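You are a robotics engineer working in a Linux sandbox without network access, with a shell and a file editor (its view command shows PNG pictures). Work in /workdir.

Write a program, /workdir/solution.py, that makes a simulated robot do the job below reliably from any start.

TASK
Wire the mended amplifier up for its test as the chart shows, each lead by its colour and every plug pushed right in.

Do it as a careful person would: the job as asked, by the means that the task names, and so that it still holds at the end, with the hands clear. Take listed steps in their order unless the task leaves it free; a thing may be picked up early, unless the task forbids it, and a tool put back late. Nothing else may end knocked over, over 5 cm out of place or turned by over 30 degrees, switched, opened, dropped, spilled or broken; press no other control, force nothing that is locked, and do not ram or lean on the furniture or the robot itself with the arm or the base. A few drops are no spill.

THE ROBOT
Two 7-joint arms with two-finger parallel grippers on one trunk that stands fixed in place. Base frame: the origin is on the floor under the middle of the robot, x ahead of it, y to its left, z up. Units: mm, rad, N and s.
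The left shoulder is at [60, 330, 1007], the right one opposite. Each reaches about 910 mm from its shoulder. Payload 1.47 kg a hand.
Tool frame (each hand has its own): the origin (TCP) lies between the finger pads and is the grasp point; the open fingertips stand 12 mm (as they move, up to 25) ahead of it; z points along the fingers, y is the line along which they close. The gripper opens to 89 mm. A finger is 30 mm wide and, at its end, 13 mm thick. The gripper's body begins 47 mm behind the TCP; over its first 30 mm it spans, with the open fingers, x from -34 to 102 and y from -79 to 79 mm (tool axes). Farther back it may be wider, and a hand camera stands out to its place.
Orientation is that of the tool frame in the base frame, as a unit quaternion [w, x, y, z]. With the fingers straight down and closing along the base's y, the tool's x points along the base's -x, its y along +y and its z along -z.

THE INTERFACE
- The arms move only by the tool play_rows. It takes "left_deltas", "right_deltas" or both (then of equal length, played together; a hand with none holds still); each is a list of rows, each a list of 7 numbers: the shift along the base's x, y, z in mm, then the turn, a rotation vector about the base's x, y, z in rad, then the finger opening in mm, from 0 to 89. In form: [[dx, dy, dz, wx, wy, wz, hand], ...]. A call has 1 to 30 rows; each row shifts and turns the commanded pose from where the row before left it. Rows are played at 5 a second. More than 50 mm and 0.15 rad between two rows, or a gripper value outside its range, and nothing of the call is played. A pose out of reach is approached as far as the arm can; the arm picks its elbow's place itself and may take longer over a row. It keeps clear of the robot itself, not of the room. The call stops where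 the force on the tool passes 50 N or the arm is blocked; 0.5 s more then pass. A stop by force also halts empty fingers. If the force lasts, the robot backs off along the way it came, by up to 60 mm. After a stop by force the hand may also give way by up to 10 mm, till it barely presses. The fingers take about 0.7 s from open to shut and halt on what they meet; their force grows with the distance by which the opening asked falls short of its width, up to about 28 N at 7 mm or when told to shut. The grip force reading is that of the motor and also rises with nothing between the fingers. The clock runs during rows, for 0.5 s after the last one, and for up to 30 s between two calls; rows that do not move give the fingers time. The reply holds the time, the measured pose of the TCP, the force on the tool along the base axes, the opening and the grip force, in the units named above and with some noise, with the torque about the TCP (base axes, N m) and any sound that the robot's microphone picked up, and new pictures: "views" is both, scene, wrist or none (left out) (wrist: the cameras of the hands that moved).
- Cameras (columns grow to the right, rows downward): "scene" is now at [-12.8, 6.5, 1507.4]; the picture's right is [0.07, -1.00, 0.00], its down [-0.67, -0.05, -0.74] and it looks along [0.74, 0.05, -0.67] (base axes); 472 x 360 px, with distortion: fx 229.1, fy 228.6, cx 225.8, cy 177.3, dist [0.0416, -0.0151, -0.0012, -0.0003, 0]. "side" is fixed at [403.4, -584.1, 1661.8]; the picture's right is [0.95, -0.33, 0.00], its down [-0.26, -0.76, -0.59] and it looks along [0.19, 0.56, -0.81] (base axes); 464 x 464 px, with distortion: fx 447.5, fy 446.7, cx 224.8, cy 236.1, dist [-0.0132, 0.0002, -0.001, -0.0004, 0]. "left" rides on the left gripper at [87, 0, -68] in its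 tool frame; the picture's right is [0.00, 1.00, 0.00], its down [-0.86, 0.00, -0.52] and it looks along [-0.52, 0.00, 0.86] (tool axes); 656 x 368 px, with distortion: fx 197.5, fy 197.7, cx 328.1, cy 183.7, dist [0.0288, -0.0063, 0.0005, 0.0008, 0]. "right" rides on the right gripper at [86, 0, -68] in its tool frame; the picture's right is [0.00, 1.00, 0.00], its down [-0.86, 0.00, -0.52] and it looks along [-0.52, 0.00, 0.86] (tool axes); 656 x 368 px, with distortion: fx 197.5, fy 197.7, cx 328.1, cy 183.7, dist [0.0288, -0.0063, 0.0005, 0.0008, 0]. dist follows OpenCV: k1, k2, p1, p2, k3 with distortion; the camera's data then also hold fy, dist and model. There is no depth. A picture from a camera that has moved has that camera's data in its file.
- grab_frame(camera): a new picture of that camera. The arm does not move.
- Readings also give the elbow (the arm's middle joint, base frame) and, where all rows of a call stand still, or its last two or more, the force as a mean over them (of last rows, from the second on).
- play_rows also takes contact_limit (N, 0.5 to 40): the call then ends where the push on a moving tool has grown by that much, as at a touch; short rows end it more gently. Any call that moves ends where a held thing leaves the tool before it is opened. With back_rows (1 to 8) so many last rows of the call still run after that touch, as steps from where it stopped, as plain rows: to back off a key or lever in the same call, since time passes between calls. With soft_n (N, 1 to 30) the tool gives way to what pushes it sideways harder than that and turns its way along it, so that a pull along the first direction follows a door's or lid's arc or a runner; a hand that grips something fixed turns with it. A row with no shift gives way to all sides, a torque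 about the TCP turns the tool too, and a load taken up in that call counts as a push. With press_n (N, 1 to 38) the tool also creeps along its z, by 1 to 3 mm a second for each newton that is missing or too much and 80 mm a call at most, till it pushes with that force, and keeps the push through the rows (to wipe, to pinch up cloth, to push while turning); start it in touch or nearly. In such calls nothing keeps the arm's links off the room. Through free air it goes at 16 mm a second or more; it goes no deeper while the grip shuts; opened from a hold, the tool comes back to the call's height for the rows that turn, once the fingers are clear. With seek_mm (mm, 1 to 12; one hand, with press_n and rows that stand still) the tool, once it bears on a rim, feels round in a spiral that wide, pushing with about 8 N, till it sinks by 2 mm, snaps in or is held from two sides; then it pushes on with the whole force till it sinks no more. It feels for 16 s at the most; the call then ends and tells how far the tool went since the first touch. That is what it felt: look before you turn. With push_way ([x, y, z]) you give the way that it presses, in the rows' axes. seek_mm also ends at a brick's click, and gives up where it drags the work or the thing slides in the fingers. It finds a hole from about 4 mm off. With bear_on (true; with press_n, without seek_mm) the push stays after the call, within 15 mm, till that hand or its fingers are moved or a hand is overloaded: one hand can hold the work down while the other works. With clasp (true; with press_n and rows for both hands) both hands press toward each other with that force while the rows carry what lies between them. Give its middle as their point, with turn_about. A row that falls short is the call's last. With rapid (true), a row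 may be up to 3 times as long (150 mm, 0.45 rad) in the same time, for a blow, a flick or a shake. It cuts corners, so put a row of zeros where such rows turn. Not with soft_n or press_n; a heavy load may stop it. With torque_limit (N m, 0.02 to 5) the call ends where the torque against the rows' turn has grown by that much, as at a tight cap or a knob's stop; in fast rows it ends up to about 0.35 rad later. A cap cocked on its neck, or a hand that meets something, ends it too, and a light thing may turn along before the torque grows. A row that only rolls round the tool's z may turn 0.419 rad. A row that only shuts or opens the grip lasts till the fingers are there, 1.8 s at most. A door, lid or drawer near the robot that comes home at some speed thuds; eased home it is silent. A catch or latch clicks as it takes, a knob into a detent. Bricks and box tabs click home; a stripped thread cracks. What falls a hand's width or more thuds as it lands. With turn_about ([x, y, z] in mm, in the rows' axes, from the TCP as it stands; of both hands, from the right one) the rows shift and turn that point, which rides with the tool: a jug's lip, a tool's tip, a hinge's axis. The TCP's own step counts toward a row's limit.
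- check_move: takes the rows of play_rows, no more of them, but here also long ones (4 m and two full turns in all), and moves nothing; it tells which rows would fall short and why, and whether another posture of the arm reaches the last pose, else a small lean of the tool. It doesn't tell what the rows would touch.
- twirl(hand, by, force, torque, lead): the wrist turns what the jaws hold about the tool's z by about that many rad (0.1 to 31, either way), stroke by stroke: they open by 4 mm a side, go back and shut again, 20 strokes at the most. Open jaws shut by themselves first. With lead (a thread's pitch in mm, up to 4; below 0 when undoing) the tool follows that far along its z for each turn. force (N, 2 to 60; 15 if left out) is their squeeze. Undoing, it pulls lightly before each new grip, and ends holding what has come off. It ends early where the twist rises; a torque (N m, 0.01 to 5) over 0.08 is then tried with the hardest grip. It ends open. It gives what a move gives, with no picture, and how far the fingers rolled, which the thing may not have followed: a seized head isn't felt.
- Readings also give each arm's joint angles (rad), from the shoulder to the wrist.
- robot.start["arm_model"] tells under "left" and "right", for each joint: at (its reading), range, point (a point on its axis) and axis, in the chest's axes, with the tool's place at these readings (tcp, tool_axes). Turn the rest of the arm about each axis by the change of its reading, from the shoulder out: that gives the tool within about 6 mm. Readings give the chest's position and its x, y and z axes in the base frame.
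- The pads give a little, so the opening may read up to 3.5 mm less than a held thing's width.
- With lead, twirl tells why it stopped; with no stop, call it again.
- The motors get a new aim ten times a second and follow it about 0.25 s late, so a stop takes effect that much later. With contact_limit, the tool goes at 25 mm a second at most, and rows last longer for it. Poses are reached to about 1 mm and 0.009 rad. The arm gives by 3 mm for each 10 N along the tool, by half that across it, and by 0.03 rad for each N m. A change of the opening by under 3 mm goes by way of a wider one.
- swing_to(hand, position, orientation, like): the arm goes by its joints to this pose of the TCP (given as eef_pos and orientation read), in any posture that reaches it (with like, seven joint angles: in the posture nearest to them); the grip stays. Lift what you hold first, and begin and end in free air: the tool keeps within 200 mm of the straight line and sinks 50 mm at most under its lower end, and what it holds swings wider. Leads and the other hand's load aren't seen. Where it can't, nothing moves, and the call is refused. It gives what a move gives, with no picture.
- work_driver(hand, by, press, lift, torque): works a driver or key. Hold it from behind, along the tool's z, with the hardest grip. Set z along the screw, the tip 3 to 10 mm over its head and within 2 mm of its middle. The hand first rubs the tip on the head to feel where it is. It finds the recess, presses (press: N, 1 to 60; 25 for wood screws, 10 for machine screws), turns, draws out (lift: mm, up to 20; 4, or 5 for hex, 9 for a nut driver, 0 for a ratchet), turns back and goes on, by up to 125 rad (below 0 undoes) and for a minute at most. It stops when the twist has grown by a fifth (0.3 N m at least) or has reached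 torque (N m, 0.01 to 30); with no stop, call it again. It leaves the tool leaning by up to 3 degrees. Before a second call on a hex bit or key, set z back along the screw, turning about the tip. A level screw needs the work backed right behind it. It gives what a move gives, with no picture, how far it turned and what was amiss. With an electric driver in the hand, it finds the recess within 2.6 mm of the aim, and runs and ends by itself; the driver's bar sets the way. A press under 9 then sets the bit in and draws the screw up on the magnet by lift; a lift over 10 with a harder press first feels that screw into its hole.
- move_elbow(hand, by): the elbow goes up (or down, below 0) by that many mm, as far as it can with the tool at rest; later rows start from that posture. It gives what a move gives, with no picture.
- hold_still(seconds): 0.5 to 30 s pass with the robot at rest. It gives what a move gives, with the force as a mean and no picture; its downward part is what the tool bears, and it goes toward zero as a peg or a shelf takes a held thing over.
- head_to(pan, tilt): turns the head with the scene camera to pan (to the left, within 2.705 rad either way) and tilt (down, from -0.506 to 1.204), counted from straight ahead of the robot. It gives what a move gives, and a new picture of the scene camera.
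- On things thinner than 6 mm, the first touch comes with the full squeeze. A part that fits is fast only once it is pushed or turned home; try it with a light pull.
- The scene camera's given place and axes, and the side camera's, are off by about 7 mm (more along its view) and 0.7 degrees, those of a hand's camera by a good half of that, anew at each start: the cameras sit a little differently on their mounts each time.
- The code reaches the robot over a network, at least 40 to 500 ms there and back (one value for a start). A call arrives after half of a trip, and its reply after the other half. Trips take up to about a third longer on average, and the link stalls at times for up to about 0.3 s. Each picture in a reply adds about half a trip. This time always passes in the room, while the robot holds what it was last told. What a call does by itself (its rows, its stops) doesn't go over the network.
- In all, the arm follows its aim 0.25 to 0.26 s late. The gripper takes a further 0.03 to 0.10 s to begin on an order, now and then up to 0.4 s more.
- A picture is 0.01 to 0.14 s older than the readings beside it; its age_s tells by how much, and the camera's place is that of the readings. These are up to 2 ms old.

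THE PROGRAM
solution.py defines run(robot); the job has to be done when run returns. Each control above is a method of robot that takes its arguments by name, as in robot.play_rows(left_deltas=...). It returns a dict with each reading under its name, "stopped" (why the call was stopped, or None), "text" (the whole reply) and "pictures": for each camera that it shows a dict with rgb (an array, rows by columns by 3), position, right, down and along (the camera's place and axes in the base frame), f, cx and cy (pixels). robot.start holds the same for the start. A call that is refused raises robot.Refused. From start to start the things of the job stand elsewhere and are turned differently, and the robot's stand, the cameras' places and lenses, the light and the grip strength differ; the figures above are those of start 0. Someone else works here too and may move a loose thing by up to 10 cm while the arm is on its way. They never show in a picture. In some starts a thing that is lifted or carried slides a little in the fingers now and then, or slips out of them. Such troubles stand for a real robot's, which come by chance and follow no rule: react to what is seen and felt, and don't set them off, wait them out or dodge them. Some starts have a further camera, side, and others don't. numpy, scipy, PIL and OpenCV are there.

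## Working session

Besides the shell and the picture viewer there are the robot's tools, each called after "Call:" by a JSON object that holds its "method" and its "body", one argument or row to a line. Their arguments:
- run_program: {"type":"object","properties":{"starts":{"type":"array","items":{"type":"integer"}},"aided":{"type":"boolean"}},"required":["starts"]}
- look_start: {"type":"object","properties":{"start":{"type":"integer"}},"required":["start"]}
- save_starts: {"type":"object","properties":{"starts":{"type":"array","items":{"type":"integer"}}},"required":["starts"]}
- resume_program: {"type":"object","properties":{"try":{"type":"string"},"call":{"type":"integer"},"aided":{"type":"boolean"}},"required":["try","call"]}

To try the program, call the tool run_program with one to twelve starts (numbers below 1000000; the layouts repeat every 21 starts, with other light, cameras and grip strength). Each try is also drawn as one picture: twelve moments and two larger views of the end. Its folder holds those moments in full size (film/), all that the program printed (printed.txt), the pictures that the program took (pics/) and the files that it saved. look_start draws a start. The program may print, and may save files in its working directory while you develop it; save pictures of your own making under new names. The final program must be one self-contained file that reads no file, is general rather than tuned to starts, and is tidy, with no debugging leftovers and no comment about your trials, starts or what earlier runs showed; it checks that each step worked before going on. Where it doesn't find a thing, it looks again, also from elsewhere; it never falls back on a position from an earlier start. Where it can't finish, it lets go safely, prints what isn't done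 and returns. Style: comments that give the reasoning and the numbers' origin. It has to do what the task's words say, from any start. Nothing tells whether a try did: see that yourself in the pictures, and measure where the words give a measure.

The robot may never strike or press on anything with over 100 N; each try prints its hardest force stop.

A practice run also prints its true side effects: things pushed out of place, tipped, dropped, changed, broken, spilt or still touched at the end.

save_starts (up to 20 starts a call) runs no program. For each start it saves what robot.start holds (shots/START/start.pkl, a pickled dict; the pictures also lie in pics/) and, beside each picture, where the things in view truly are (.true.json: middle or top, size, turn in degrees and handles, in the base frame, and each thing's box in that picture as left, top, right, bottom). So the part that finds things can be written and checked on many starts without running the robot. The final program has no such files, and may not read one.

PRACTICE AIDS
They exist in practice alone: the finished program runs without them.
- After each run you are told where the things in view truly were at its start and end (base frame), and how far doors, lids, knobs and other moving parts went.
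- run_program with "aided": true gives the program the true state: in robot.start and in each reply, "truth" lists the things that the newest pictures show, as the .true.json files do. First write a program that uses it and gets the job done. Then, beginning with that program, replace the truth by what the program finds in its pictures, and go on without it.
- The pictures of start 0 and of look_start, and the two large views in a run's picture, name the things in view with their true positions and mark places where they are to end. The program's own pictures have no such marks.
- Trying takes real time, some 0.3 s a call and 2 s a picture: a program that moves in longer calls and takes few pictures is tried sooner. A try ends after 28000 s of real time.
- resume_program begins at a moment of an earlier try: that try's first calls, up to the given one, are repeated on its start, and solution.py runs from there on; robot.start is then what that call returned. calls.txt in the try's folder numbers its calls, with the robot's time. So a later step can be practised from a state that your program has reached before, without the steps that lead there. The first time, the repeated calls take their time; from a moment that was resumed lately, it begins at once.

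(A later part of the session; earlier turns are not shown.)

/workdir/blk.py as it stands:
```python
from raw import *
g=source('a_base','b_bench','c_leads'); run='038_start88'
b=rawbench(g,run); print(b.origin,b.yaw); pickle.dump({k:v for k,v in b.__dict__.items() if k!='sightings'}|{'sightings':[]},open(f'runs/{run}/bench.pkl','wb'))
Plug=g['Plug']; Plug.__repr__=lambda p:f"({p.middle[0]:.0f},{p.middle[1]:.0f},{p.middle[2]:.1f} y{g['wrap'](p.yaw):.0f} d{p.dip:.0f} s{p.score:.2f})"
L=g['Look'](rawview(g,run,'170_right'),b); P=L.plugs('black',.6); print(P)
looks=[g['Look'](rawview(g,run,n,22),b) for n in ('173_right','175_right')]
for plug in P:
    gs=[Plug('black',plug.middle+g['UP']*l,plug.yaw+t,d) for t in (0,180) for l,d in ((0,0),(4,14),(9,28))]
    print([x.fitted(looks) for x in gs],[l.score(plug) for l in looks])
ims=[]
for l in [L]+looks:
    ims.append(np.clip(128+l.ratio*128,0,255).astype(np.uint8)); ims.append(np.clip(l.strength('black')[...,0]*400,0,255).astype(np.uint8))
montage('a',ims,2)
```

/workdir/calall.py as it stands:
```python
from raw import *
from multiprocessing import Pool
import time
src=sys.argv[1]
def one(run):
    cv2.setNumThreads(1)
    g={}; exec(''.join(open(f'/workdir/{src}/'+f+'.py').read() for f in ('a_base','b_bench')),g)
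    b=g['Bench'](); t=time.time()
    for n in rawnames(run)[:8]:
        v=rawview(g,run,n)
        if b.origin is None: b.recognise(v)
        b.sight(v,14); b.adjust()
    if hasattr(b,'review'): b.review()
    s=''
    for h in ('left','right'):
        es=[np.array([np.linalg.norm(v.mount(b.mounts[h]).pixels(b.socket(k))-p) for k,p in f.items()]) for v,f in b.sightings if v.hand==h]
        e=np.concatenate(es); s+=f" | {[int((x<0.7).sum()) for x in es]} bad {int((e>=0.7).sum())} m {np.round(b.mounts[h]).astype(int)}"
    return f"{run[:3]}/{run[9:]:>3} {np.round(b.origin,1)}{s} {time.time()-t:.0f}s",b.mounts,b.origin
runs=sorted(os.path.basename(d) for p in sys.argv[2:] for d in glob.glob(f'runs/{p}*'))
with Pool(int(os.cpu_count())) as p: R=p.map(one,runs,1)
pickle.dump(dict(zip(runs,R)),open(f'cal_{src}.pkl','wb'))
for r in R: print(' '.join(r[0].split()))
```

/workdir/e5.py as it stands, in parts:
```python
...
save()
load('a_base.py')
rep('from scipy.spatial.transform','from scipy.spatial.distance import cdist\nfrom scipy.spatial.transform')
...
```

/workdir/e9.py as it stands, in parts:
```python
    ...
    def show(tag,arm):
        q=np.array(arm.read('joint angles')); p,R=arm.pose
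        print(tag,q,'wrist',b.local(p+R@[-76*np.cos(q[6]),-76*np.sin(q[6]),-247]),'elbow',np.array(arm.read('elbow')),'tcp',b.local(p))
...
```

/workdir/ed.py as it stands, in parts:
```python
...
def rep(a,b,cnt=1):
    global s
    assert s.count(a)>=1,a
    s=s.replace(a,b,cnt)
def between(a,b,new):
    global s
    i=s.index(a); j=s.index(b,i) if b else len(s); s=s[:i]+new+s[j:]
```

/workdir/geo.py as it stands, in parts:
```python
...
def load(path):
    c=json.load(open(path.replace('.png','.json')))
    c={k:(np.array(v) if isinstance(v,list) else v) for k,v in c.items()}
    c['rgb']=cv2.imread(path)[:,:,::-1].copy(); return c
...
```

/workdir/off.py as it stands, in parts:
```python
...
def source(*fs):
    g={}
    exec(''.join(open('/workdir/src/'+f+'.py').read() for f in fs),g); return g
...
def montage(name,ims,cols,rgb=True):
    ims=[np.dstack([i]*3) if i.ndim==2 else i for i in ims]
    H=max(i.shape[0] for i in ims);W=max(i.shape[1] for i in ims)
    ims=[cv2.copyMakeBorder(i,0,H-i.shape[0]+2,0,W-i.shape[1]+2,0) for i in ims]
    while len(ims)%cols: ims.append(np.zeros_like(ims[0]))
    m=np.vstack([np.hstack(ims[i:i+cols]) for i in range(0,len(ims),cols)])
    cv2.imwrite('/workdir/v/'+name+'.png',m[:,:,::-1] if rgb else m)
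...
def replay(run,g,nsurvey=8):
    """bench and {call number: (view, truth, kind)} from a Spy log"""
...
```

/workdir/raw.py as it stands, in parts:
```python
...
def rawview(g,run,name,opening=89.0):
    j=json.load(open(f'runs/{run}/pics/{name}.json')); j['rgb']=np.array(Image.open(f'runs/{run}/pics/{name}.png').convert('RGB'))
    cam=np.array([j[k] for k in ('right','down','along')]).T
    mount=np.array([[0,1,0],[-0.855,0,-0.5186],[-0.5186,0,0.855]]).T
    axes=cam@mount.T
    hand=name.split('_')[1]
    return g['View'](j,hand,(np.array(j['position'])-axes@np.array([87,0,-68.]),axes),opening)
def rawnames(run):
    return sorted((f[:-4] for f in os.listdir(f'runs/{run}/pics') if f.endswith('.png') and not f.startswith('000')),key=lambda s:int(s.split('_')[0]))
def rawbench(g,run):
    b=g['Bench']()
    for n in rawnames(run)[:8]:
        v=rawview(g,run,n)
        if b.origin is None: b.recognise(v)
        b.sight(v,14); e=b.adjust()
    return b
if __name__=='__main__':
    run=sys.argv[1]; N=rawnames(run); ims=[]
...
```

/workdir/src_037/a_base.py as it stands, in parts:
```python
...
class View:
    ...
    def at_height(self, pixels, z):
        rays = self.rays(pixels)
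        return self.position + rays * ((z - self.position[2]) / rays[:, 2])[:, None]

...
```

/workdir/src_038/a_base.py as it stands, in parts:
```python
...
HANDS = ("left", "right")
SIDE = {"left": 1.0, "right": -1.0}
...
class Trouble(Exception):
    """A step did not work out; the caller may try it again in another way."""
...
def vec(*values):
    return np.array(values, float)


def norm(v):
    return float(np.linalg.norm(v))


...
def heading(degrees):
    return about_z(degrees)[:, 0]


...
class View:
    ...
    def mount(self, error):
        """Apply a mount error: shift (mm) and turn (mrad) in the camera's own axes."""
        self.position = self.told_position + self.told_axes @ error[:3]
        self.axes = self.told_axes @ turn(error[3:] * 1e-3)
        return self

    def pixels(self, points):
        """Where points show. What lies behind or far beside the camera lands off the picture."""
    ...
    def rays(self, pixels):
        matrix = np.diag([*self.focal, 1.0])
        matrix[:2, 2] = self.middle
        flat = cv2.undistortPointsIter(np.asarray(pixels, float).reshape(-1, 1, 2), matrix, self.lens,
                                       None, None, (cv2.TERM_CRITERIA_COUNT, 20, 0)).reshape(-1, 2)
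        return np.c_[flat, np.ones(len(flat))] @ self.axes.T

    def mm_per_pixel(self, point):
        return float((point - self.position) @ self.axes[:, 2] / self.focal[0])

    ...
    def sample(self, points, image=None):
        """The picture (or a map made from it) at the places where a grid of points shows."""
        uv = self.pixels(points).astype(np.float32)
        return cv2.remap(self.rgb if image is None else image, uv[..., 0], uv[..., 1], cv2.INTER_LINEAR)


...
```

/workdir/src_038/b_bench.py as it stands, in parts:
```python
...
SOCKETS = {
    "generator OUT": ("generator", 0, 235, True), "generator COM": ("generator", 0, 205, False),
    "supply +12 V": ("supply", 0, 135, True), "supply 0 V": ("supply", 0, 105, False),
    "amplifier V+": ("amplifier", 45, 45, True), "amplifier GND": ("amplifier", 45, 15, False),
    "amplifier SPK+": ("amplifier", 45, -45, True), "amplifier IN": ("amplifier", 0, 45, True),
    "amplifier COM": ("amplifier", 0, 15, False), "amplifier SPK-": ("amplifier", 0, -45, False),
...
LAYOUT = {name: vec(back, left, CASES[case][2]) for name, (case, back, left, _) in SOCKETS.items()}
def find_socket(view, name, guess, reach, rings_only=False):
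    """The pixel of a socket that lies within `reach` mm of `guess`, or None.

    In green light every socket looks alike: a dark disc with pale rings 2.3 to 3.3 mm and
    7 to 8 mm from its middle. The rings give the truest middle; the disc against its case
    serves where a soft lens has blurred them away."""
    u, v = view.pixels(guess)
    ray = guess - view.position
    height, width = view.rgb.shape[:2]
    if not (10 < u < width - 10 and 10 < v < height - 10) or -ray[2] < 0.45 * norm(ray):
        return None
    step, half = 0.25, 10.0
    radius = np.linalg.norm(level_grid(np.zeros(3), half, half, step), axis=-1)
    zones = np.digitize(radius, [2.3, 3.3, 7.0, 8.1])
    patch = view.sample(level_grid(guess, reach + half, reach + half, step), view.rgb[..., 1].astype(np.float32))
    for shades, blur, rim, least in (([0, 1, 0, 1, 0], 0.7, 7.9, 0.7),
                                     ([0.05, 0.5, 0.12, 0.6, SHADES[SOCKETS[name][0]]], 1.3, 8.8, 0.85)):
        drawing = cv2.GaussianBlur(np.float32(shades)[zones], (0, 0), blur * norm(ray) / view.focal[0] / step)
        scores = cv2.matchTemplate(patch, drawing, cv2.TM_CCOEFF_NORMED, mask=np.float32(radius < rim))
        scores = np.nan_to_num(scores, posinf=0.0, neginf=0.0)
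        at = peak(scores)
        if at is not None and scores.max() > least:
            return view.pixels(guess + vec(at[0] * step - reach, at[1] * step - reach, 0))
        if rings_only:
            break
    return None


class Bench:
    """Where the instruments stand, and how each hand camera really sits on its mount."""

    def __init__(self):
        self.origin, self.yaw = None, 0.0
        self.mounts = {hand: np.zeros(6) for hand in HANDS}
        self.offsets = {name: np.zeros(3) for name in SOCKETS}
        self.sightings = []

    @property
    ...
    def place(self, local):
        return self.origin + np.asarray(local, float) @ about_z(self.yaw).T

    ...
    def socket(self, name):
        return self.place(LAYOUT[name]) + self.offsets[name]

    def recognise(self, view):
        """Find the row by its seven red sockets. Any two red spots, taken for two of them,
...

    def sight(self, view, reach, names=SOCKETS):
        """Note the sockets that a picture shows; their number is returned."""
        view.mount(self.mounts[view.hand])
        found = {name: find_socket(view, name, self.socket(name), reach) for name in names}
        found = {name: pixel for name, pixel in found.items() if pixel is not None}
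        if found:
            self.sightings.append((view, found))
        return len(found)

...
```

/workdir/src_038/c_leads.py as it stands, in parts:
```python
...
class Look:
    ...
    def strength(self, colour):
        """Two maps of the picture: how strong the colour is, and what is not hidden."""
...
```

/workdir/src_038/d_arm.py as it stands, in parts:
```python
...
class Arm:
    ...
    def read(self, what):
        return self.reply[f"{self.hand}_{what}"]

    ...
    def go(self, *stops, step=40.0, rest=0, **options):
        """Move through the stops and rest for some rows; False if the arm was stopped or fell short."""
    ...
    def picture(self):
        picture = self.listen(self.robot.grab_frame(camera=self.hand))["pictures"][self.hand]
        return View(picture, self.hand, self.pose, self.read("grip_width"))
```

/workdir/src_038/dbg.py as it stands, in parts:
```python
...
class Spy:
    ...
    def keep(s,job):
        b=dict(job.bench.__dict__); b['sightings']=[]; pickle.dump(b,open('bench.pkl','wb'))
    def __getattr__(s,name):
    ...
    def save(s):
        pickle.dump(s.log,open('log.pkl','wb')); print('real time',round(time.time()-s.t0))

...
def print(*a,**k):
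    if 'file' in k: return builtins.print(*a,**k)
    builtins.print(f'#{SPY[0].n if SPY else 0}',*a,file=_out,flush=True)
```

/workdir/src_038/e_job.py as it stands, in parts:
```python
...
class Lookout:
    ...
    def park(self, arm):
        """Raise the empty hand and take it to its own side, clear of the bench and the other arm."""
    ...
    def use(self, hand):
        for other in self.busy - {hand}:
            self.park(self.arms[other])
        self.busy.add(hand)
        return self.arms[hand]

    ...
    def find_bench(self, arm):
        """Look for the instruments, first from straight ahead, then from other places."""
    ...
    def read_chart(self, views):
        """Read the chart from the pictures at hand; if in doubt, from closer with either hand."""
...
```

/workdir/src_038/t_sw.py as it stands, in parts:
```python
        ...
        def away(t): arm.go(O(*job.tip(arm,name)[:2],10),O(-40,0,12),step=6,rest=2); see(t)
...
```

View /workdir/v/a.png

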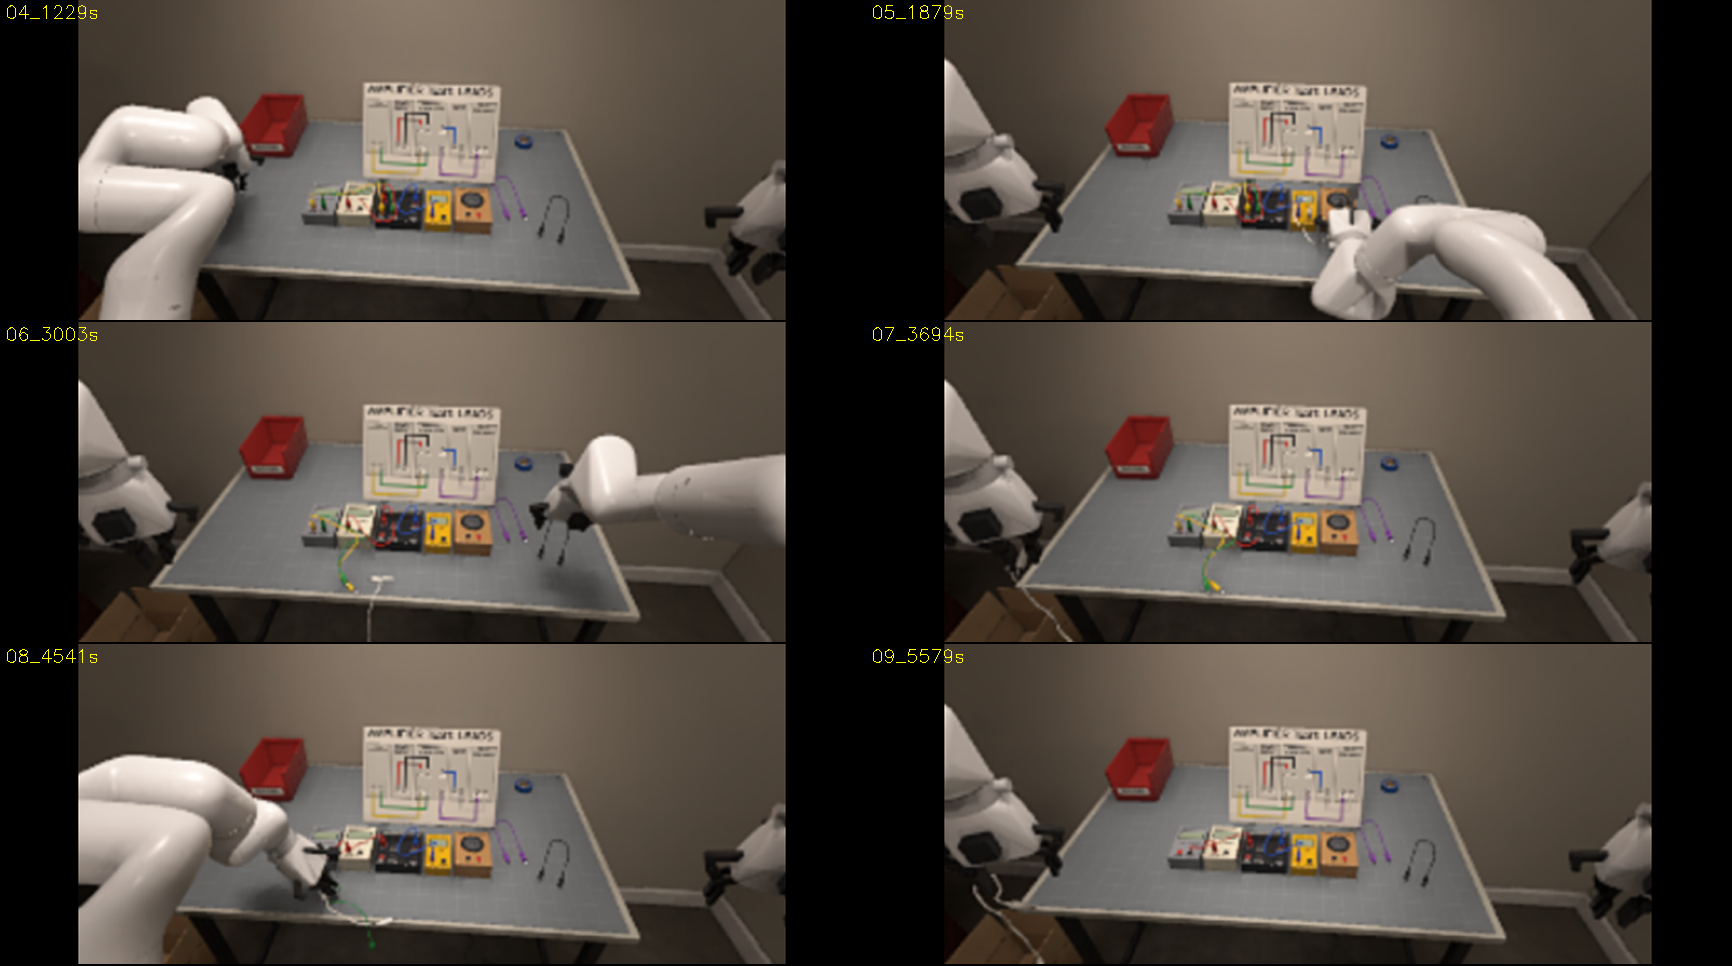

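```bash
cd /workdir; sed -n 66,100p src/e_job.py; grep -n "DEBUG" src/b_bench.py; cat > red.py <<'E'
from raw import *
g={}; exec(''.join(open(f'/workdir/src_038/'+f+'.py').read() for f in ('a_base','b_bench')),g)
C=pickle.load(open('cal_src_038.pkl','rb')); R={True:[],False:[]}
for run,(_,mounts,origin) in C.items():
    if run.endswith('88'): continue
    b=g['Bench'](); b.origin=origin; b.mounts=mounts
    for n in rawnames(run)[:8]:
        v=rawview(g,run,n).mount(mounts[n.split('_')[1]])
        for k,S in g['SOCKETS'].items():
            p=g['find_socket'](v,k,b.socket(k),3)
            if p is None: continue
            ring=b.socket(k)+5.2*np.array([g['heading'](a) for a in range(0,360,30)])
            c=v.sample(ring[None]).astype(float).mean((0,1))+8
            R[S[3]].append((c[0]/max(c[1],c[2]),run,n,k))
for k in R:
    a=sorted(R[k]); print(k,len(a),np.percentile([x[0] for x in a],[0,1,5,50,95,99,100])); print(a[:3] if k else a[-3:])
E
OMP_NUM_THREADS=1 python3 red.py
```

```text
        return self.note(Look(arm.picture(), self.bench))

    def find_bench(self, arm):
        """Look for the instruments, first from straight ahead, then from other places."""
        side = SIDE[arm.hand]
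        for x, y, z in ((580, 100, 940), (560, 0, 1020), (500, 200, 1060), (640, 100, 1060), (480, -50, 1100)):
            arm.go((vec(x, y * side, z), 0, 0), rest=2)
            view = arm.picture()
            if (self.bench.origin is not None or self.bench.recognise(view)) and self.bench.sight(view, 14) >= 4:
                return view
            if not self.bench.sightings:
                self.bench.origin = None
        raise Trouble("the instruments were not found")

    def survey(self):
        """Measure the sockets and both cameras, read the chart and see where the leads lie."""
        bench, overhead, frontal = self.bench, [], []
        for hand in HANDS:
            arm, side = self.use(hand), SIDE[hand]
            overhead.append(self.find_bench(arm))
            bench.adjust()
            for local, lean, views in (((-20, 390 * side, 190), -20, overhead), ((-70, 110 * side, 140), -25, overhead),
                                       ((-110, 60 * side, 140), -75, frontal)):
                arm.go((bench.place(local), bench.yaw + 180, lean), rest=2)
                views.append(arm.picture())
                bench.sight(views[-1], 14)
                error = bench.adjust()
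        print("bench", bench.origin, round(bench.yaw, 2), "error", round(error, 2))  # DEBUG
        if error > 1.0:  # A pixel is about 1 mm here, and a pin must be set within 2 mm.
            raise Trouble("the pictures do not agree on where the sockets are")
        self.read_chart(frontal)
        looks = [self.note(Look(view, bench)) for view in overhead]
        for colour in COLOURS:
            plugs = distinct(plug for look in looks for plug in look.plugs(colour, 0.8))
            print("  ", colour, plugs[:3])  # DEBUG
True 1460 [1.19 1.49 1.82 2.48 3.87 4.17 4.39]
[(np.float64(1.1935483870967742), '037_start76', '023_right', 'meter A'), (np.float64(1.314395557454079), '037_start64', '009_left', 'supply +12 V'), (np.float64(1.3374066530889341), '029_start58', '018_right', 'generator OUT')]
False 1871 [0.52 0.78 0.98 1.08 1.29 1.4  1.66]
[(np.float64(1.5203836930455636), '036_start75', '009_left', 'meter COM'), (np.float64(1.6172506738544474), '029_start57', '009_left', 'meter COM'), (np.float64(1.655536028119508), '036_start80', '009_left', 'meter COM')]
```

```bash
cd /workdir; python3 - <<'E'
import ed
ed.load('b_bench.py')
ed.rep('''class Bench:
''','''def ring_is_red(view, pixel, height):
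    """Between its pale rings a red socket has 2.5 times as much red as green or blue, a black one 1.1."""
    ring = view.at_height(pixel, height) + [5.2 * heading(degrees) for degrees in range(0, 360, 30)]
    red, green, blue = view.sample(ring[None]).mean((0, 1)) + 8
    return red > 1.5 * max(green, blue)


class Bench:
''')
ed.between('    def sight(self, view, reach',None,'''    def sight(self, view, reaches=(14, 22)):
        """Note the sockets that a picture shows; their number is returned. Sockets 30 mm apart
        always differ in colour, which keeps one from being taken for its neighbour."""
        view.mount(self.mounts[view.hand])
        for reach in reaches:
            found = {name: find_socket(view, name, self.socket(name), reach) for name in SOCKETS}
            found = {name: pixel for name, pixel in found.items()
                     if pixel is not None and ring_is_red(view, pixel, self.socket(name)[2]) == SOCKETS[name][3]}
            if len(found) >= 4:
                break
        self.sightings[view] = found
        return len(found)

    def misses(self, hand):
        """By how many pixels each socket that this hand saw lies off its fitted place."""
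        places = dict(zip(SOCKETS, self.place(list(LAYOUT.values())) + list(self.offsets.values())))
        return np.concatenate([np.empty((0, 2))] + [
            view.mount(self.mounts[hand]).pixels([places[name] for name in found]) - list(found.values())
            for view, found in self.sightings.items() if found and view.hand == hand])

    def adjust(self):
        """Fit the row's place and both mounts to all sightings. Seen with the hand turned
        different ways, a mount's error shifts the sockets differently and so gives itself
        away. A mount is off by some 4 mm and 7 mrad. A sighting is good to 0.15 px, but may be
        of the wrong thing: so they are trusted step by step, and a wide miss counts little."""
        spread = np.r_[np.tile([4, 4, 4, 7, 7, 7], 2), np.full(3 * len(SOCKETS), 1.0)]

        def adopt(x):
            self.origin, self.yaw = x[:3].copy(), x[3]
            self.mounts = dict(zip(HANDS, x[4:16].reshape(2, 6).copy()))
            self.offsets = dict(zip(SOCKETS, x[16:].reshape(-1, 3).copy()))

        def costs(x, noise):
            adopt(x)
            errors = np.concatenate([self.misses(hand) for hand in HANDS]) / noise
            size = (errors ** 2).sum(1, keepdims=True) / 9 + 1e-9
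            return np.r_[(errors * np.sqrt(np.log1p(size) / size)).ravel(), x[4:] / spread]

        x = np.r_[self.origin, self.yaw, *self.mounts.values(), *self.offsets.values()]
        for noise in (1.5, 0.5, 0.15):
            x = least_squares(costs, x, args=(noise,), xtol=1e-5, ftol=1e-5).x
        adopt(x)

    def review(self):
        """Seek the sockets anew in all pictures, now that it is known where they must show.
        True if each hand then has 20 sightings that agree; its four pictures give about 35."""
        for view in list(self.sightings):
            self.sight(view, (6,))
        self.adjust()
        return all(np.sum(np.linalg.norm(self.misses(hand), axis=1) < 0.7) >= 20 for hand in HANDS)
''')
ed.rep('self.sightings = []','self.sightings = {}  # For each picture, the pixels of the sockets that it shows.')
ed.save()
ed.load('a_base.py')
ed.rep('''    def mm_per_pixel(''','''    def at_height(self, pixel, z):
        ray = self.rays(pixel)[0]
        return self.position + ray * (z - self.position[2]) / ray[2]

    def mm_per_pixel(''')
ed.save()
ed.load('e_job.py')
ed.between('    def find_bench(self, arm):','        self.read_chart(frontal)','''    def find_bench(self, arm):
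        """Look for the instruments, first from straight ahead, then from other places."""
        bench, side = self.bench, SIDE[arm.hand]
        known = bench.origin is not None
        for x, y, z in ((580, 100, 940), (560, 0, 1020), (500, 200, 1060), (640, 100, 1060), (480, -50, 1100)):
            arm.go((vec(x, y * side, z), 0, 0), rest=2)
            view = arm.picture()
            if (known or bench.recognise(view)) and bench.sight(view) >= 4:
                bench.adjust()
                return view
            bench.sightings.pop(view, None)
        raise Trouble("the instruments were not found")

    def measure_bench(self, hands, aside):
        """Measure the sockets and both cameras afresh. The pictures from above and those from
        the front are returned, or None if they do not agree."""
        self.bench = bench = Bench()
        overhead, frontal = [], []
        for hand in hands:
            arm, side = self.use(hand), SIDE[hand]
            overhead.append(self.find_bench(arm))
            for back, left, height, lean, views in ((-20, 390, 190, -20, overhead), (-70, 110, 140, -25, overhead),
                                                    (-110, 60, 140, -75, frontal)):
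                arm.go((bench.place((back, (left + aside) * side, height)), bench.yaw + 180, lean), rest=2)
                views.append(arm.picture())
                bench.sight(views[-1])
                bench.adjust()
            self.park(arm)
        return (overhead, frontal) if bench.review() else None

    def survey(self):
        """Measure the sockets, read the chart and see where the leads lie."""
        pictures = self.measure_bench(HANDS, 0) or self.measure_bench(HANDS[::-1], -40) or self.measure_bench(HANDS, 25)
        if not pictures:
            raise Trouble("the pictures do not agree on where the sockets are")
        bench, (overhead, frontal) = self.bench, pictures
        print("bench", bench.origin, round(bench.yaw, 2), bench.mounts, [len(f) for f in bench.sightings.values()])  # DEBUG
''')
ed.save()
ed.load('dbg.py'); ed.rep("b['sightings']=[]","b['sightings']={}"); ed.save()
E
python3 - <<'E'
s=open('/workdir/calall.py').read()
s=s.replace("b.sight(v,14); b.adjust()","(b.sight(v) if hasattr(b,'review') else b.sight(v,14)); b.adjust()").replace("for v,f in b.sightings if","for v,f in (b.sightings.items() if hasattr(b,'review') else b.sightings) if").replace("if hasattr(b,'review'): b.review()\n    s=''","s=str([len(f) for f in b.sightings.values()])+str(b.review())")
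open('/workdir/calall.py','w').write(s)
E
OMP_NUM_THREADS=1 OPENBLAS_NUM_THREADS=1 timeout 570 python3 calall.py src 038_start88 037_start65 036_start80 038_start85 038_start97 036_start20
```

```text
036/ 20 [669. 8.5 741.5][8, 5, 11, 8, 7, 5, 10, 11]True | [8, 5, 11, 6] bad 2 m [-1 1 -2 -3 -1 1] | [9, 5, 10, 11] bad 0 m [ 1 2 -5 -5 5 0] 17s
036/ 80 [670.8 9.4 741.8][11, 4, 9, 11, 10, 5, 10, 10]True | [11, 5, 9, 12] bad 0 m [ 2 2 -14 -3 1 -2] | [10, 5, 10, 10] bad 0 m [-2 1 0 -9 6 3] 16s
037/ 65 [670.7 9.5 741.8][10, 4, 11, 10, 10, 5, 11, 11]True | [10, 5, 11, 10] bad 0 m [ 3 0 -14 0 2 0] | [10, 5, 11, 11] bad 0 m [-2 -2 4 -4 -4 3] 16s
038/ 85 [669.3 8.7 742.5][11, 5, 10, 10, 8, 5, 11, 8]True | [11, 5, 10, 10] bad 0 m [ 1 -1 0 -3 2 2] | [8, 5, 11, 1] bad 7 m [-1 2 -7 -5 1 3] 17s
038/ 88 [669.4 110.1 742.5][11, 5, 10, 11, 4, 5, 11, 8]True | [11, 5, 10, 11] bad 0 m [ 0 2 -1 -1 1 2] | [6, 5, 10, 8] bad 1 m [-3 -3 10 0 1 6] 16s
038/ 97 [669.1 9.4 742.1][9, 5, 11, 11, 8, 5, 10, 10]True | [9, 5, 11, 3] bad 8 m [ 2 6 -2 -7 3 0] | [8, 5, 10, 6] bad 4 m [ 4 1 0 6 4 -5] 21s
```

```bash
cd /workdir; python3 - <<'E'
import ed
ed.load('b_bench.py')
ed.rep('''        away. A mount is off by some 4 mm and 7 mrad. A sighting is good to 0.15 px, but may be
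        of the wrong thing: so they are trusted step by step, and a wide miss counts little."""''','''        away. A mount is off by some 4 mm and 7 mrad. A sighting is good to 0.15 px, but may be
        of the wrong thing: so a rough fit comes first, and a wide miss counts for little."""''')
ed.between('        def costs(x, noise):','        adopt(x)\n\n    def review','''        def costs(x, noise, wide):
            adopt(x)
            misses = np.concatenate([self.misses(hand) for hand in HANDS])
            size = (misses ** 2).sum(1, keepdims=True) / wide ** 2 + 1e-9
            return np.r_[(misses / noise * np.sqrt(np.log1p(size) / size)).ravel(), x[4:] / spread]

        x = np.r_[self.origin, self.yaw, *self.mounts.values(), *self.offsets.values()]
        for pixels in ((1.5, 4.5), (0.15, 1.0)):
            x = least_squares(costs, x, args=pixels, xtol=1e-5, ftol=1e-5).x
''')
ed.rep("axis=1) < 0.7) >= 20","axis=1) < 1) >= 20")
ed.save()
E
OMP_NUM_THREADS=1 OPENBLAS_NUM_THREADS=1 timeout 570 python3 calall.py src 029 036 037 038 > calnew.txt; grep -c True calnew.txt; grep -v "bad 0.*bad 0" calnew.txt; python3 - <<'E'
import pickle,numpy as np
np.set_printoptions(precision=2,suppress=True)
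A=pickle.load(open('/workdir/cal_src_038.pkl','rb'));B=pickle.load(open('/workdir/cal_src.pkl','rb'))
for C in (A,B):
    e=np.array([(r[2]-(670,10,742)+25)%50-25 for k,r in C.items() if not k.endswith('88')]); print(e.mean(0),e.std(0),abs(e).max(0))
d=np.array([A[k][1][h]-B[k][1][h] for k in A if not k.endswith('88') for h in ('left','right')]); print(d.std(0),abs(d).max(0))
E
```

```text
48
029/ 58 [670.1 9.4 741.8][11, 5, 11, 11, 6, 5, 11, 10]True | [11, 5, 11, 11] bad 0 m [ 1 3 -2 1 5 -4] | [7, 5, 10, 10] bad 1 m [-1 0 -6 4 4 -4] 14s
029/ 59 [670.5 8.6 742.1][11, 5, 11, 10, 8, 5, 11, 9]True | [11, 5, 11, 10] bad 0 m [ 1 -4 9 1 -3 0] | [8, 5, 10, 9] bad 1 m [-3 1 -2 -1 4 -1] 15s
036/ 73 [669.8 8.5 742. ][9, 5, 10, 10, 6, 5, 10, 8]True | [9, 5, 10, 9] bad 1 m [-3 -1 -1 4 -1 2] | [8, 5, 10, 8] bad 0 m [ 0 2 -8 2 7 1] 15s
036/ 82 [670.1 8.8 741.8][8, 5, 11, 8, 10, 5, 11, 9]True | [8, 5, 11, 8] bad 0 m [ 3 -1 10 -11 2 -5] | [10, 5, 10, 9] bad 1 m [-2 1 2 -6 -1 -2] 15s
038/ 97 [669.1 9.4 742.2][9, 5, 11, 11, 8, 5, 10, 10]True | [9, 5, 11, 11] bad 0 m [ 2 6 -2 -9 4 0] | [8, 5, 10, 7] bad 3 m [ 4 2 0 9 5 -5] 14s
[-0.1  -0.56 -0.04] [0.66 0.56 0.21] [1.27 1.52 0.61]
[-0.11 -0.56 -0.03] [0.66 0.56 0.19] [1.32 1.48 0.4 ]
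[0.18 0.17 0.09 0.56 0.62 0.1 ] [1.61 1.2  0.61 3.54 5.77 0.41]
```

```bash
cd /workdir; sed -i 's/b.sight(v,14); e=b.adjust()/b.sight(v); b.adjust()/; s/^    return b$/    b.review(); return b/' raw.py; sed -i "s/|{'sightings':\[\]}/|{'sightings':{}}/" blk.py; OMP_NUM_THREADS=1 python3 blk.py
cat > stress.py <<'E'
from raw import *
from multiprocessing import Pool
C=pickle.load(open('cal_src.pkl','rb')); runs=list(C)
def one(seed):
    cv2.setNumThreads(1); rng=np.random.default_rng(seed); run=runs[rng.integers(len(runs))]
    g=source('a_base','b_bench'); b=g['Bench']()
    E={h:rng.normal(size=6)*np.array([3,3,6,6,6,6])*1.7 for h in ('left','right')}
    for i,n in enumerate(rawnames(run)[:8]):
        v=rawview(g,run,n); v.mount(C[run][1][v.hand]-E[v.hand]); v.told_position,v.told_axes=v.position,v.axes
        if b.origin is None and not b.recognise(v): return f'{run} not recognised'
        k=b.sight(v)
        if i in (0,4) and k<4: return f'{run} view {i} has {k} E {np.round(E[v.hand])}'
        b.adjust()
    ok=b.review()
    return f"{run} {ok} {[len(f) for f in b.sightings.values()]} d {np.round(b.origin-C[run][2],1)} m {max(abs(b.mounts[h]-E[h])[:3].max() for h in E):.1f} of {max(abs(E[h])[:3].max() for h in E):.0f}"
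with Pool(2) as p:
    for r in p.map(one,range(36),1): print(r)
E
OMP_NUM_THREADS=1 OPENBLAS_NUM_THREADS=1 timeout 520 python3 stress.py
```

```text
[669.44 110.07 742.46] -0.007597747421759604
[(666,-284,748.0 y158 d0 s0.93), (647,-331,748.0 y160 d0 s0.87)]
[(665,-283,746.7 y158 d1 s0.80), (665,-282,748.4 y161 d16 s0.61), (664,-280,752.7 y169 d40 s0.54), (667,-284,747.7 y-21 d3 s0.63), (666,-283,749.7 y-20 d15 s0.54), (666,-284,755.6 y-21 d33 s0.38)] [np.float64(0.759762307154309), np.float64(0.7774570875996767)]
[(646,-331,748.2 y160 d2 s0.83), (646,-331,751.6 y161 d17 s0.62), (646,-330,757.3 y160 d35 s0.54), (647,-331,748.0 y-20 d0 s0.71), (647,-331,752.5 y-21 d13 s0.58), (648,-330,757.9 y-22 d30 s0.46)] [np.float64(0.80932471299286), np.float64(0.8147459786958287)]
038_start89 True [10, 6, 11, 10, 10, 5, 10, 12] d [ 0. -0. -0.] m 0.1 of 13
036_start82 True [8, 5, 11, 8, 10, 5, 11, 9] d [ 0.  0. -0.] m 0.1 of 13
038_start89 False [10, 0, 0, 0, 10, 0, 1, 0] d [24.  -4.3 -6. ] m 20.3 of 25
038_start87 view 4 has 0 E [-1. -4. 34.  2. -4. -3.]
037_start79 view 4 has 1 E [ 1. -8.  2.  2. 16.  3.]
037_start74 True [10, 6, 11, 9, 11, 5, 10, 10] d [ 0.  0. -0.] m 0.2 of 17
036_start81 True [10, 5, 10, 10, 10, 5, 10, 11] d [ 0.  0. -0.] m 0.2 of 13
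038_start95 True [11, 5, 10, 10, 9, 5, 10, 10] d [ 0. -0. -0.] m 0.1 of 9
037_start79 True [8, 4, 11, 9, 11, 5, 11, 11] d [-0. -0.  0.] m 0.1 of 14
036_start80 True [11, 5, 9, 12, 10, 5, 10, 10] d [-0.  0.  0.] m 0.1 of 9
038_start86 True [8, 4, 11, 8, 10, 5, 11, 11] d [-0.  0.  0.] m 0.0 of 5
029_start59 True [11, 5, 11, 10, 8, 5, 11, 9] d [ 0. -0. -0.] m 0.2 of 19
037_start69 True [8, 5, 10, 8, 8, 5, 11, 9] d [ 0.  0. -0.] m 0.2 of 10
038_start93 True [11, 5, 11, 12, 8, 5, 10, 8] d [ 0. -0. -0.] m 0.5 of 16
029_start60 view 4 has 0 E [ 3.  5. -9. 27. -9.  4.]
038_start94 True [11, 5, 11, 11, 11, 5, 10, 10] d [-0.  0. -0.] m 0.3 of 10
037_start155 True [11, 6, 11, 13, 9, 5, 11, 10] d [ 0.  0. -0.] m 0.4 of 11
037_start83 True [11, 4, 11, 11, 10, 5, 11, 11] d [-0. -0.  0.] m 0.2 of 13
038_start91 True [8, 5, 9, 10, 9, 5, 10, 10] d [ 0.  0. -0.] m 0.4 of 29
037_start68 True [11, 6, 11, 11, 8, 5, 10, 8] d [ 0.  0. -0.] m 0.1 of 6
038_start91 True [8, 5, 9, 10, 9, 5, 10, 10] d [ 0.  0. -0.] m 0.2 of 9
036_start66 True [8, 5, 11, 8, 11, 5, 10, 11] d [-0. -0.  0.] m 0.2 of 17
038_start86 True [8, 4, 11, 8, 10, 5, 11, 11] d [ 0.  0. -0.] m 0.2 of 7
029_start52 view 4 has 1 E [ 3.  4.  8.  3. -5. -3.]
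036_start77 True [8, 5, 11, 10, 10, 5, 10, 11] d [ 0. -0. -0.] m 0.1 of 12
037_start102 True [11, 6, 11, 10, 10, 5, 10, 10] d [ 0.  0. -0.] m 0.2 of 23
038_start90 True [10, 5, 10, 10, 10, 5, 10, 11] d [ 0.  0. -0.] m 0.2 of 16
029_start46 True [9, 5, 10, 11, 8, 5, 10, 10] d [ 0.  0. -0.] m 0.1 of 13
037_start72 True [11, 6, 11, 11, 8, 5, 11, 8] d [ 0. -0. -0.] m 0.0 of 6
038_start94 True [11, 5, 11, 11, 11, 5, 10, 10] d [ 0.  0. -0.] m 0.1 of 7
029_start58 True [11, 5, 11, 11, 8, 5, 11, 10] d [-0. -0.  0.] m 0.1 of 10
037_start64 True [11, 4, 10, 12, 11, 5, 10, 10] d [ 0. -0. -0.] m 0.1 of 10
038_start91 True [8, 5, 9, 10, 9, 5, 10, 10] d [-0.  0.  0.] m 0.1 of 11
038_start91 True [8, 5, 9, 10, 9, 5, 10, 10] d [-0. -0.  0.] m 0.1 of 9
029_start56 False [11, 0, 2, 1, 10, 0, 2, 1] d [-23.3  -0.    1. ] m 17.9 of 13
029_start57 True [11, 4, 10, 11, 9, 5, 10, 10] d [ 0.  0. -0.] m 0.4 of 8
```

```bash
cd /workdir; python3 - <<'E'
import ed
ed.load('b_bench.py')
ed.between('    def sight(self, view','    def misses(self','''    def seek(self, view, shift, reach):
        """The pixels of the sockets that show within `reach` mm of their places, all shifted alike.
        Sockets 30 mm apart always differ in colour, so none is taken for its neighbour."""
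        view.mount(self.mounts[view.hand])
        found = {name: find_socket(view, name, self.socket(name) + shift, reach) for name in SOCKETS}
        return {name: pixel for name, pixel in found.items()
                if pixel is not None and ring_is_red(view, pixel, self.socket(name)[2]) == SOCKETS[name][3]}

    def sight(self, view):
        """Note the sockets that a picture shows; their number is returned. Until the mounts are
        known, the whole row may show up to 35 mm out of place."""
        shifts = itertools.product((0, -22, 22), (0, -22, 22), [0])
        self.sightings[view] = max((self.seek(view, shift, 14) for shift in shifts), key=len)
        return len(self.sightings[view])

''')
ed.rep('''        for view in list(self.sightings):
            self.sight(view, (6,))
''','''        self.sightings = {view: self.seek(view, 0, 6) for view in self.sightings}
''')
ed.save()
E
sed -i 's/range(36)/[2,3,4,14,23,34]+list(range(100,122))/' stress.py
time OMP_NUM_THREADS=1 OPENBLAS_NUM_THREADS=1 timeout 570 python3 stress.py
```

```text
real	9m30.013s
user	0m0.324s
sys	0m0.072s
```

```bash
cd /workdir; pkill -f stress.py; OMP_NUM_THREADS=1 python3 - <<'E'
from raw import *
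import time,cProfile,pstats
cv2.setNumThreads(1)
g=source('a_base','b_bench'); b=g['Bench'](); run='038_start88'
v=rawview(g,run,rawnames(run)[0]); t=time.time(); b.recognise(v); print(time.time()-t)
pr=cProfile.Profile(); pr.enable(); print(b.sight(v)); pr.disable(); print(time.time()-t); pstats.Stats(pr).sort_stats('tottime').print_stats(6)
E
```

```text
0.1036069393157959
11
7.925530672073364
         33389 function calls (33368 primitive calls) in 7.822 seconds

   Ordered by: internal time
   List reduced from 107 to 6 due to restriction <6>

   ncalls  tottime  percall  cumtime  percall filename:lineno(function)
      235    7.068    0.030    7.068    0.030 {matchTemplate}
      294    0.290    0.001    0.304    0.001 <string>:107(pixels)
      252    0.182    0.001    0.221    0.001 <string>:153(level_grid)
      147    0.033    0.000    0.033    0.000 {remap}
      235    0.032    0.000    0.032    0.000 {GaussianBlur}
      273    0.027    0.000    0.027    0.000 {method 'astype' of 'numpy.ndarray' objects}
```

```bash
cd /workdir; python3 - <<'E'
import ed
ed.load('b_bench.py')
ed.rep("    step, half = 0.25, 10.0\n","    step, half = 0.25 if reach < 10 else 0.5, 10.0  # A wide search is only a rough one.\n")
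ed.save()
E
sed -i 's/for r in p.map(one,\(.*\),1): print(r)/for r in p.imap(one,\1,1): print(r,flush=True)/' stress.py; tail -1 stress.py
time OMP_NUM_THREADS=1 OPENBLAS_NUM_THREADS=1 timeout 400 python3 stress.py; pkill -f stress.py
```

```text
    for r in p.imap(one,[2,3,4,14,23,34]+list(range(100,122)),1): print(r,flush=True)
038_start89 True [10, 6, 11, 10, 10, 5, 10, 12] d [ 0.  0. -0.] m 0.4 of 25
038_start87 view 4 has 0 E [-1. -4. 34.  2. -4. -3.]
037_start79 True [8, 4, 11, 9, 11, 5, 11, 11] d [-0. -0.  0.] m 0.1 of 8
029_start60 True [11, 4, 11, 10, 10, 5, 10, 11] d [ 0. -0. -0.] m 0.6 of 30
029_start52 True [11, 5, 11, 11, 10, 5, 10, 10] d [ 0.  0. -0.] m 0.3 of 24
029_start56 True [11, 4, 11, 11, 10, 5, 11, 11] d [ 0. -0. -0.] m 0.1 of 13
038_start85 True [11, 5, 10, 10, 8, 5, 11, 8] d [ 0. -0. -0.] m 0.5 of 11
036_start66 True [8, 5, 11, 8, 11, 5, 10, 11] d [-0. -0.  0.] m 0.2 of 10
036_start81 True [10, 4, 10, 10, 10, 5, 10, 11] d [ 0.  0. -0.] m 0.3 of 22
037_start64 True [11, 4, 10, 12, 11, 5, 10, 10] d [-0.  0. -0.] m 0.2 of 12
037_start76 True [9, 5, 11, 11, 10, 5, 10, 10] d [ 0.  0. -0.] m 0.1 of 5
036_start20 True [8, 5, 11, 8, 9, 5, 10, 11] d [ 0.  0. -0.] m 0.3 of 10
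037_start64 True [11, 4, 10, 12, 11, 5, 10, 10] d [ 0.  0. -0.] m 0.2 of 11
029_start58 True [11, 5, 11, 11, 8, 5, 11, 10] d [-0. -0. -0.] m 0.5 of 18
029_start46 True [9, 5, 10, 11, 8, 5, 10, 10] d [ 0.  0. -0.] m 0.3 of 26
037_start64 True [11, 4, 10, 12, 11, 5, 10, 10] d [ 0. -0. -0.] m 0.1 of 13
037_start68 True [11, 6, 11, 11, 8, 5, 10, 8] d [ 0. -0. -0.] m 0.1 of 14
036_start82 True [8, 5, 11, 8, 10, 5, 11, 9] d [ 0. -0. -0.] m 0.1 of 9
029_start63 True [10, 5, 10, 10, 10, 5, 10, 10] d [-0. -0.  0.] m 0.2 of 22
036_start20 True [8, 5, 11, 8, 9, 5, 10, 11] d [ 0.  0. -0.] m 0.6 of 23
029_start60 True [11, 4, 11, 10, 10, 5, 10, 11] d [-0. -0.  0.] m 0.1 of 9
037_start70 True [10, 5, 11, 11, 8, 5, 10, 8] d [-0. -0.  0.] m 0.0 of 10
029_start92 True [10, 4, 11, 10, 11, 5, 10, 11] d [ 0.  0. -0.] m 0.3 of 17
029_start59 True [11, 5, 11, 10, 8, 5, 11, 9] d [-0.  0.  0.] m 0.1 of 16
036_start77 True [8, 5, 11, 10, 10, 5, 10, 11] d [ 0.  0. -0.] m 0.1 of 20
036_start80 True [11, 5, 9, 12, 10, 5, 10, 10] d [ 0. -0. -0.] m 0.1 of 14
real	6m40.011s
user	0m0.337s
sys	0m0.047s
```

```bash
cd /workdir; python3 - <<'E'
import glob,re,collections
import numpy as np
D=collections.defaultdict(list);F=collections.defaultdict(list); steps=[]
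for f in glob.glob('runs/029*/notes.txt')+glob.glob('runs/03[67]*/notes.txt'):
    c=None;n=0; first=set()
    for l in open(f):
        m=re.match(r'#\d+ (\w+) look',l)
        if m: c=m.group(1)
        m=re.search(r'measured.* s([\d.]+)\)',l)
        if m: D[c].append((float(m.group(1)),f[5:-10],l.split()[0]))
        n+= ' takes ' in l or 'rearrange' in l
    steps.append(n)
for c in D: a=sorted(D[c]); print(c,len(a),np.median([x[0] for x in a]),a[:5])
print(sorted(steps))
E
grep -n "def wire" -A22 src/f_wire.py; grep -n "def advance" -A32 src/f_wire.py
```

```text
red 74 0.965 [(0.87, '029_start71', '#27'), (0.88, '037_start155', '#28'), (0.89, '029_start63', '#86'), (0.89, '029_start92', '#27'), (0.89, '036_start134', '#27')]
blue 72 0.96 [(0.92, '037_start155', '#107'), (0.93, '029_start61', '#99'), (0.93, '036_start134', '#106'), (0.94, '029_start52', '#87'), (0.94, '029_start58', '#85')]
black 80 0.82 [(0.61, '036_start73', '#176'), (0.64, '029_start63', '#239'), (0.67, '037_start65', '#149'), (0.68, '036_start81', '#161'), (0.7, '029_start92', '#212')]
yellow 87 0.97 [(0.85, '029_start46', '#846'), (0.85, '037_start72', '#419'), (0.86, '037_start64', '#314'), (0.87, '029_start46', '#821'), (0.88, '036_start80', '#302')]
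purple 90 0.96 [(0.52, '037_start83', '#359'), (0.59, '037_start83', '#488'), (0.6, '037_start83', '#381'), (0.6, '037_start83', '#462'), (0.61, '037_start83', '#436')]
green 84 0.97 [(0.91, '037_start155', '#287'), (0.92, '037_start68', '#360'), (0.94, '029_start46', '#1070'), (0.94, '036_start134', '#358'), (0.95, '029_start61', '#414')]
white 81 0.93 [(0.68, '036_start67', '#411'), (0.78, '029_start60', '#605'), (0.83, '037_start68', '#418'), (0.85, '029_start60', '#631'), (0.86, '029_start56', '#425')]
[14, 14, 14, 14, 14, 14, 14, 14, 14, 15, 15, 15, 15, 15, 15, 15, 15, 15, 15, 15, 15, 15, 15, 15, 16, 16, 16, 16, 16, 16, 17, 18, 18, 22, 28, 28]
693:    def wire(self, colour):
694-        """Plug both ends of a lead in. That takes two steps if all goes well."""
695-        self.tried.clear()
696-        self.landings.clear()
697-        for _ in range(20):
698-            if not self.free_sockets(colour):
699-                return
700-            try:
701-                self.advance(colour)
702-            except Trouble as trouble:
703-                print(f"TROUBLE {colour} lead: {trouble}")  # DEBUG
704-                self.troubles[colour] = str(trouble)
705-                if isinstance(trouble, Lost):
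706-                    return
707-            finally:
708-                self.withdraw(colour)
709-
710-    def order(self):
711-        """Leads with a rear socket come first, as plugs in front would bar the hand's way to it;
712-        among equals, those that lie in the strip, which the others need."""
713-        def rank(colour):
714-            return (-max(LAYOUT[name][0] for name in self.chart[colour]),
715-                    abs(self.bench.local(self.last_seen[colour])[1]))
667:    def advance(self, colour):
668-        """One step with a lead: plug one end in, or at least put it where that can be done."""
669-        plugs = self.find(colour)
670-        free = self.free_sockets(colour)
671-        cost, grip = self.choose(plugs, self.arms.values(), free)
672-        if cost > DETOUR + 100 and self.rearrange(colour, cost):
673-            return
674-        if grip.style == SQUARE and self.barring(free[0]):
675-            return self.unplug(self.barring(free[0]))
676-        arm = grip.arm
677-        print(f"   {arm.hand} takes {grip.plug} cost {cost:.0f} style {grip.style} yaw {wrap(grip.yaw):.0f}")  # DEBUG
678-        try:
679-            cost, grip = self.choose([self.measure(grip)], [arm], free)
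680-        finally:
681-            self.tried.append(grip)
682-        print(f"   now cost {cost:.0f} style {grip.style} yaw {wrap(grip.yaw):.0f}")  # DEBUG
683-        if cost == np.inf:
684-            raise Trouble("there is no room to take the plug")
685-        self.take(grip)
686-        if grip.style != SQUARE:
687-            self.forget(colour, grip.plug.middle, 45)
688-            return self.put_down(arm, colour)
689-        if len(free) == 2 and self.coiled(colour):
690-            self.straighten(arm, colour)
691-        self.plug_in(arm, colour)
692-
693-    def wire(self, colour):
694-        """Plug both ends of a lead in. That takes two steps if all goes well."""
695-        self.tried.clear()
696-        self.landings.clear()
697-        for _ in range(20):
698-            if not self.free_sockets(colour):
699-                return
```

```bash
cd /workdir; cat > meas.py <<'E'
from off import *
import re
def cases(colours):
    out=[]
    for f in sorted(glob.glob('runs/029*/notes.txt')+glob.glob('runs/03[67]*/notes.txt')):
        c=None
        for l in open(f):
            m=re.match(r'#\d+ (\w+) look',l)
            if m: c=m.group(1)
            m=re.search(r'takes \(([-\d.]+),([-\d.]+),([-\d.]+) y([-\d]+)',l)
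            if m: far=[float(x) for x in m.groups()]
            m=re.search(r'#(\d+) +measured \(([-\d.]+),([-\d.]+),([-\d.]+) y([-\d]+) d([-\d]+) s([\d.]+)\)',l)
            if m and c in colours: out.append((f[5:-10],int(m.group(1)),c,far,[float(x) for x in m.groups()[1:]]))
    return out
if __name__=='__main__':
    g=source('a_base','b_bench','c_leads'); data=[]; last=None
    for run,n,c,far,near in cases(('black','white')):
        if run!=last: b,V=replay(run,g); last=run
        ks=[k for k in sorted(V) if k<=n]
        vs=[dict(V[k][0].__dict__) for k in ks[-2:]]
        data.append((run,n,c,far,near,dict(b.__dict__),vs))
    pickle.dump(data,open('meas.pkl','wb')); print(len(data))
E
OMP_NUM_THREADS=1 python3 meas.py; cat > meas2.py <<'E'
from off import *
g=source('a_base','b_bench','c_leads'); data=pickle.load(open('meas.pkl','rb'))
def load(d):
    b=g['Bench'](); b.__dict__.update(d[5]); L=[]
    for x in d[6]:
        v=g['View'].__new__(g['View']); v.__dict__.update(x); L.append(g['Look'](v,b))
    return b,L
if __name__=='__main__':
    ims=[]
    for d in sorted(data,key=lambda d:d[4][-1])[:8]:
        b,L=load(d); p=g['Plug'](d[2],np.array(d[4][:3]),d[4][3],d[4][4]); print(d[:3],d[4])
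        for l in L:
            u,v=np.round(l.view.pixels(p.middle)).astype(int); 
            crop=lambda im:cv2.resize(cv2.getRectSubPix(im,(76,76),(float(u),float(v))),None,fx=2,fy=2,interpolation=cv2.INTER_NEAREST)
            ims.append(crop(np.clip(128+l.ratio*110,0,255).astype(np.uint8))); ims.append(crop(np.clip(l.strength(d[2])[...,0]*400,0,255).astype(np.uint8)))
    montage('a',ims,8)
E
OMP_NUM_THREADS=1 python3 meas2.py
```

```text
161
('036_start73', 176, 'black') [574.0, 150.0, 747.9, 123.0, 1.0, 0.61]
('029_start63', 239, 'black') [578.0, 163.0, 747.4, -58.0, 0.0, 0.64]
('037_start65', 149, 'black') [654.0, -467.0, 746.9, 145.0, 0.0, 0.67]
('036_start67', 411, 'white') [602.0, 586.0, 748.1, -170.0, 0.0, 0.68]
('036_start81', 161, 'black') [565.0, -367.0, 747.7, -170.0, 0.0, 0.68]
('029_start92', 212, 'black') [574.0, 154.0, 747.5, 121.0, 0.0, 0.7]
('037_start65', 182, 'black') [576.0, 146.0, 747.2, 117.0, 3.0, 0.71]
('037_start72', 177, 'black') [574.0, 144.0, 747.7, 109.0, 3.0, 0.72]
```

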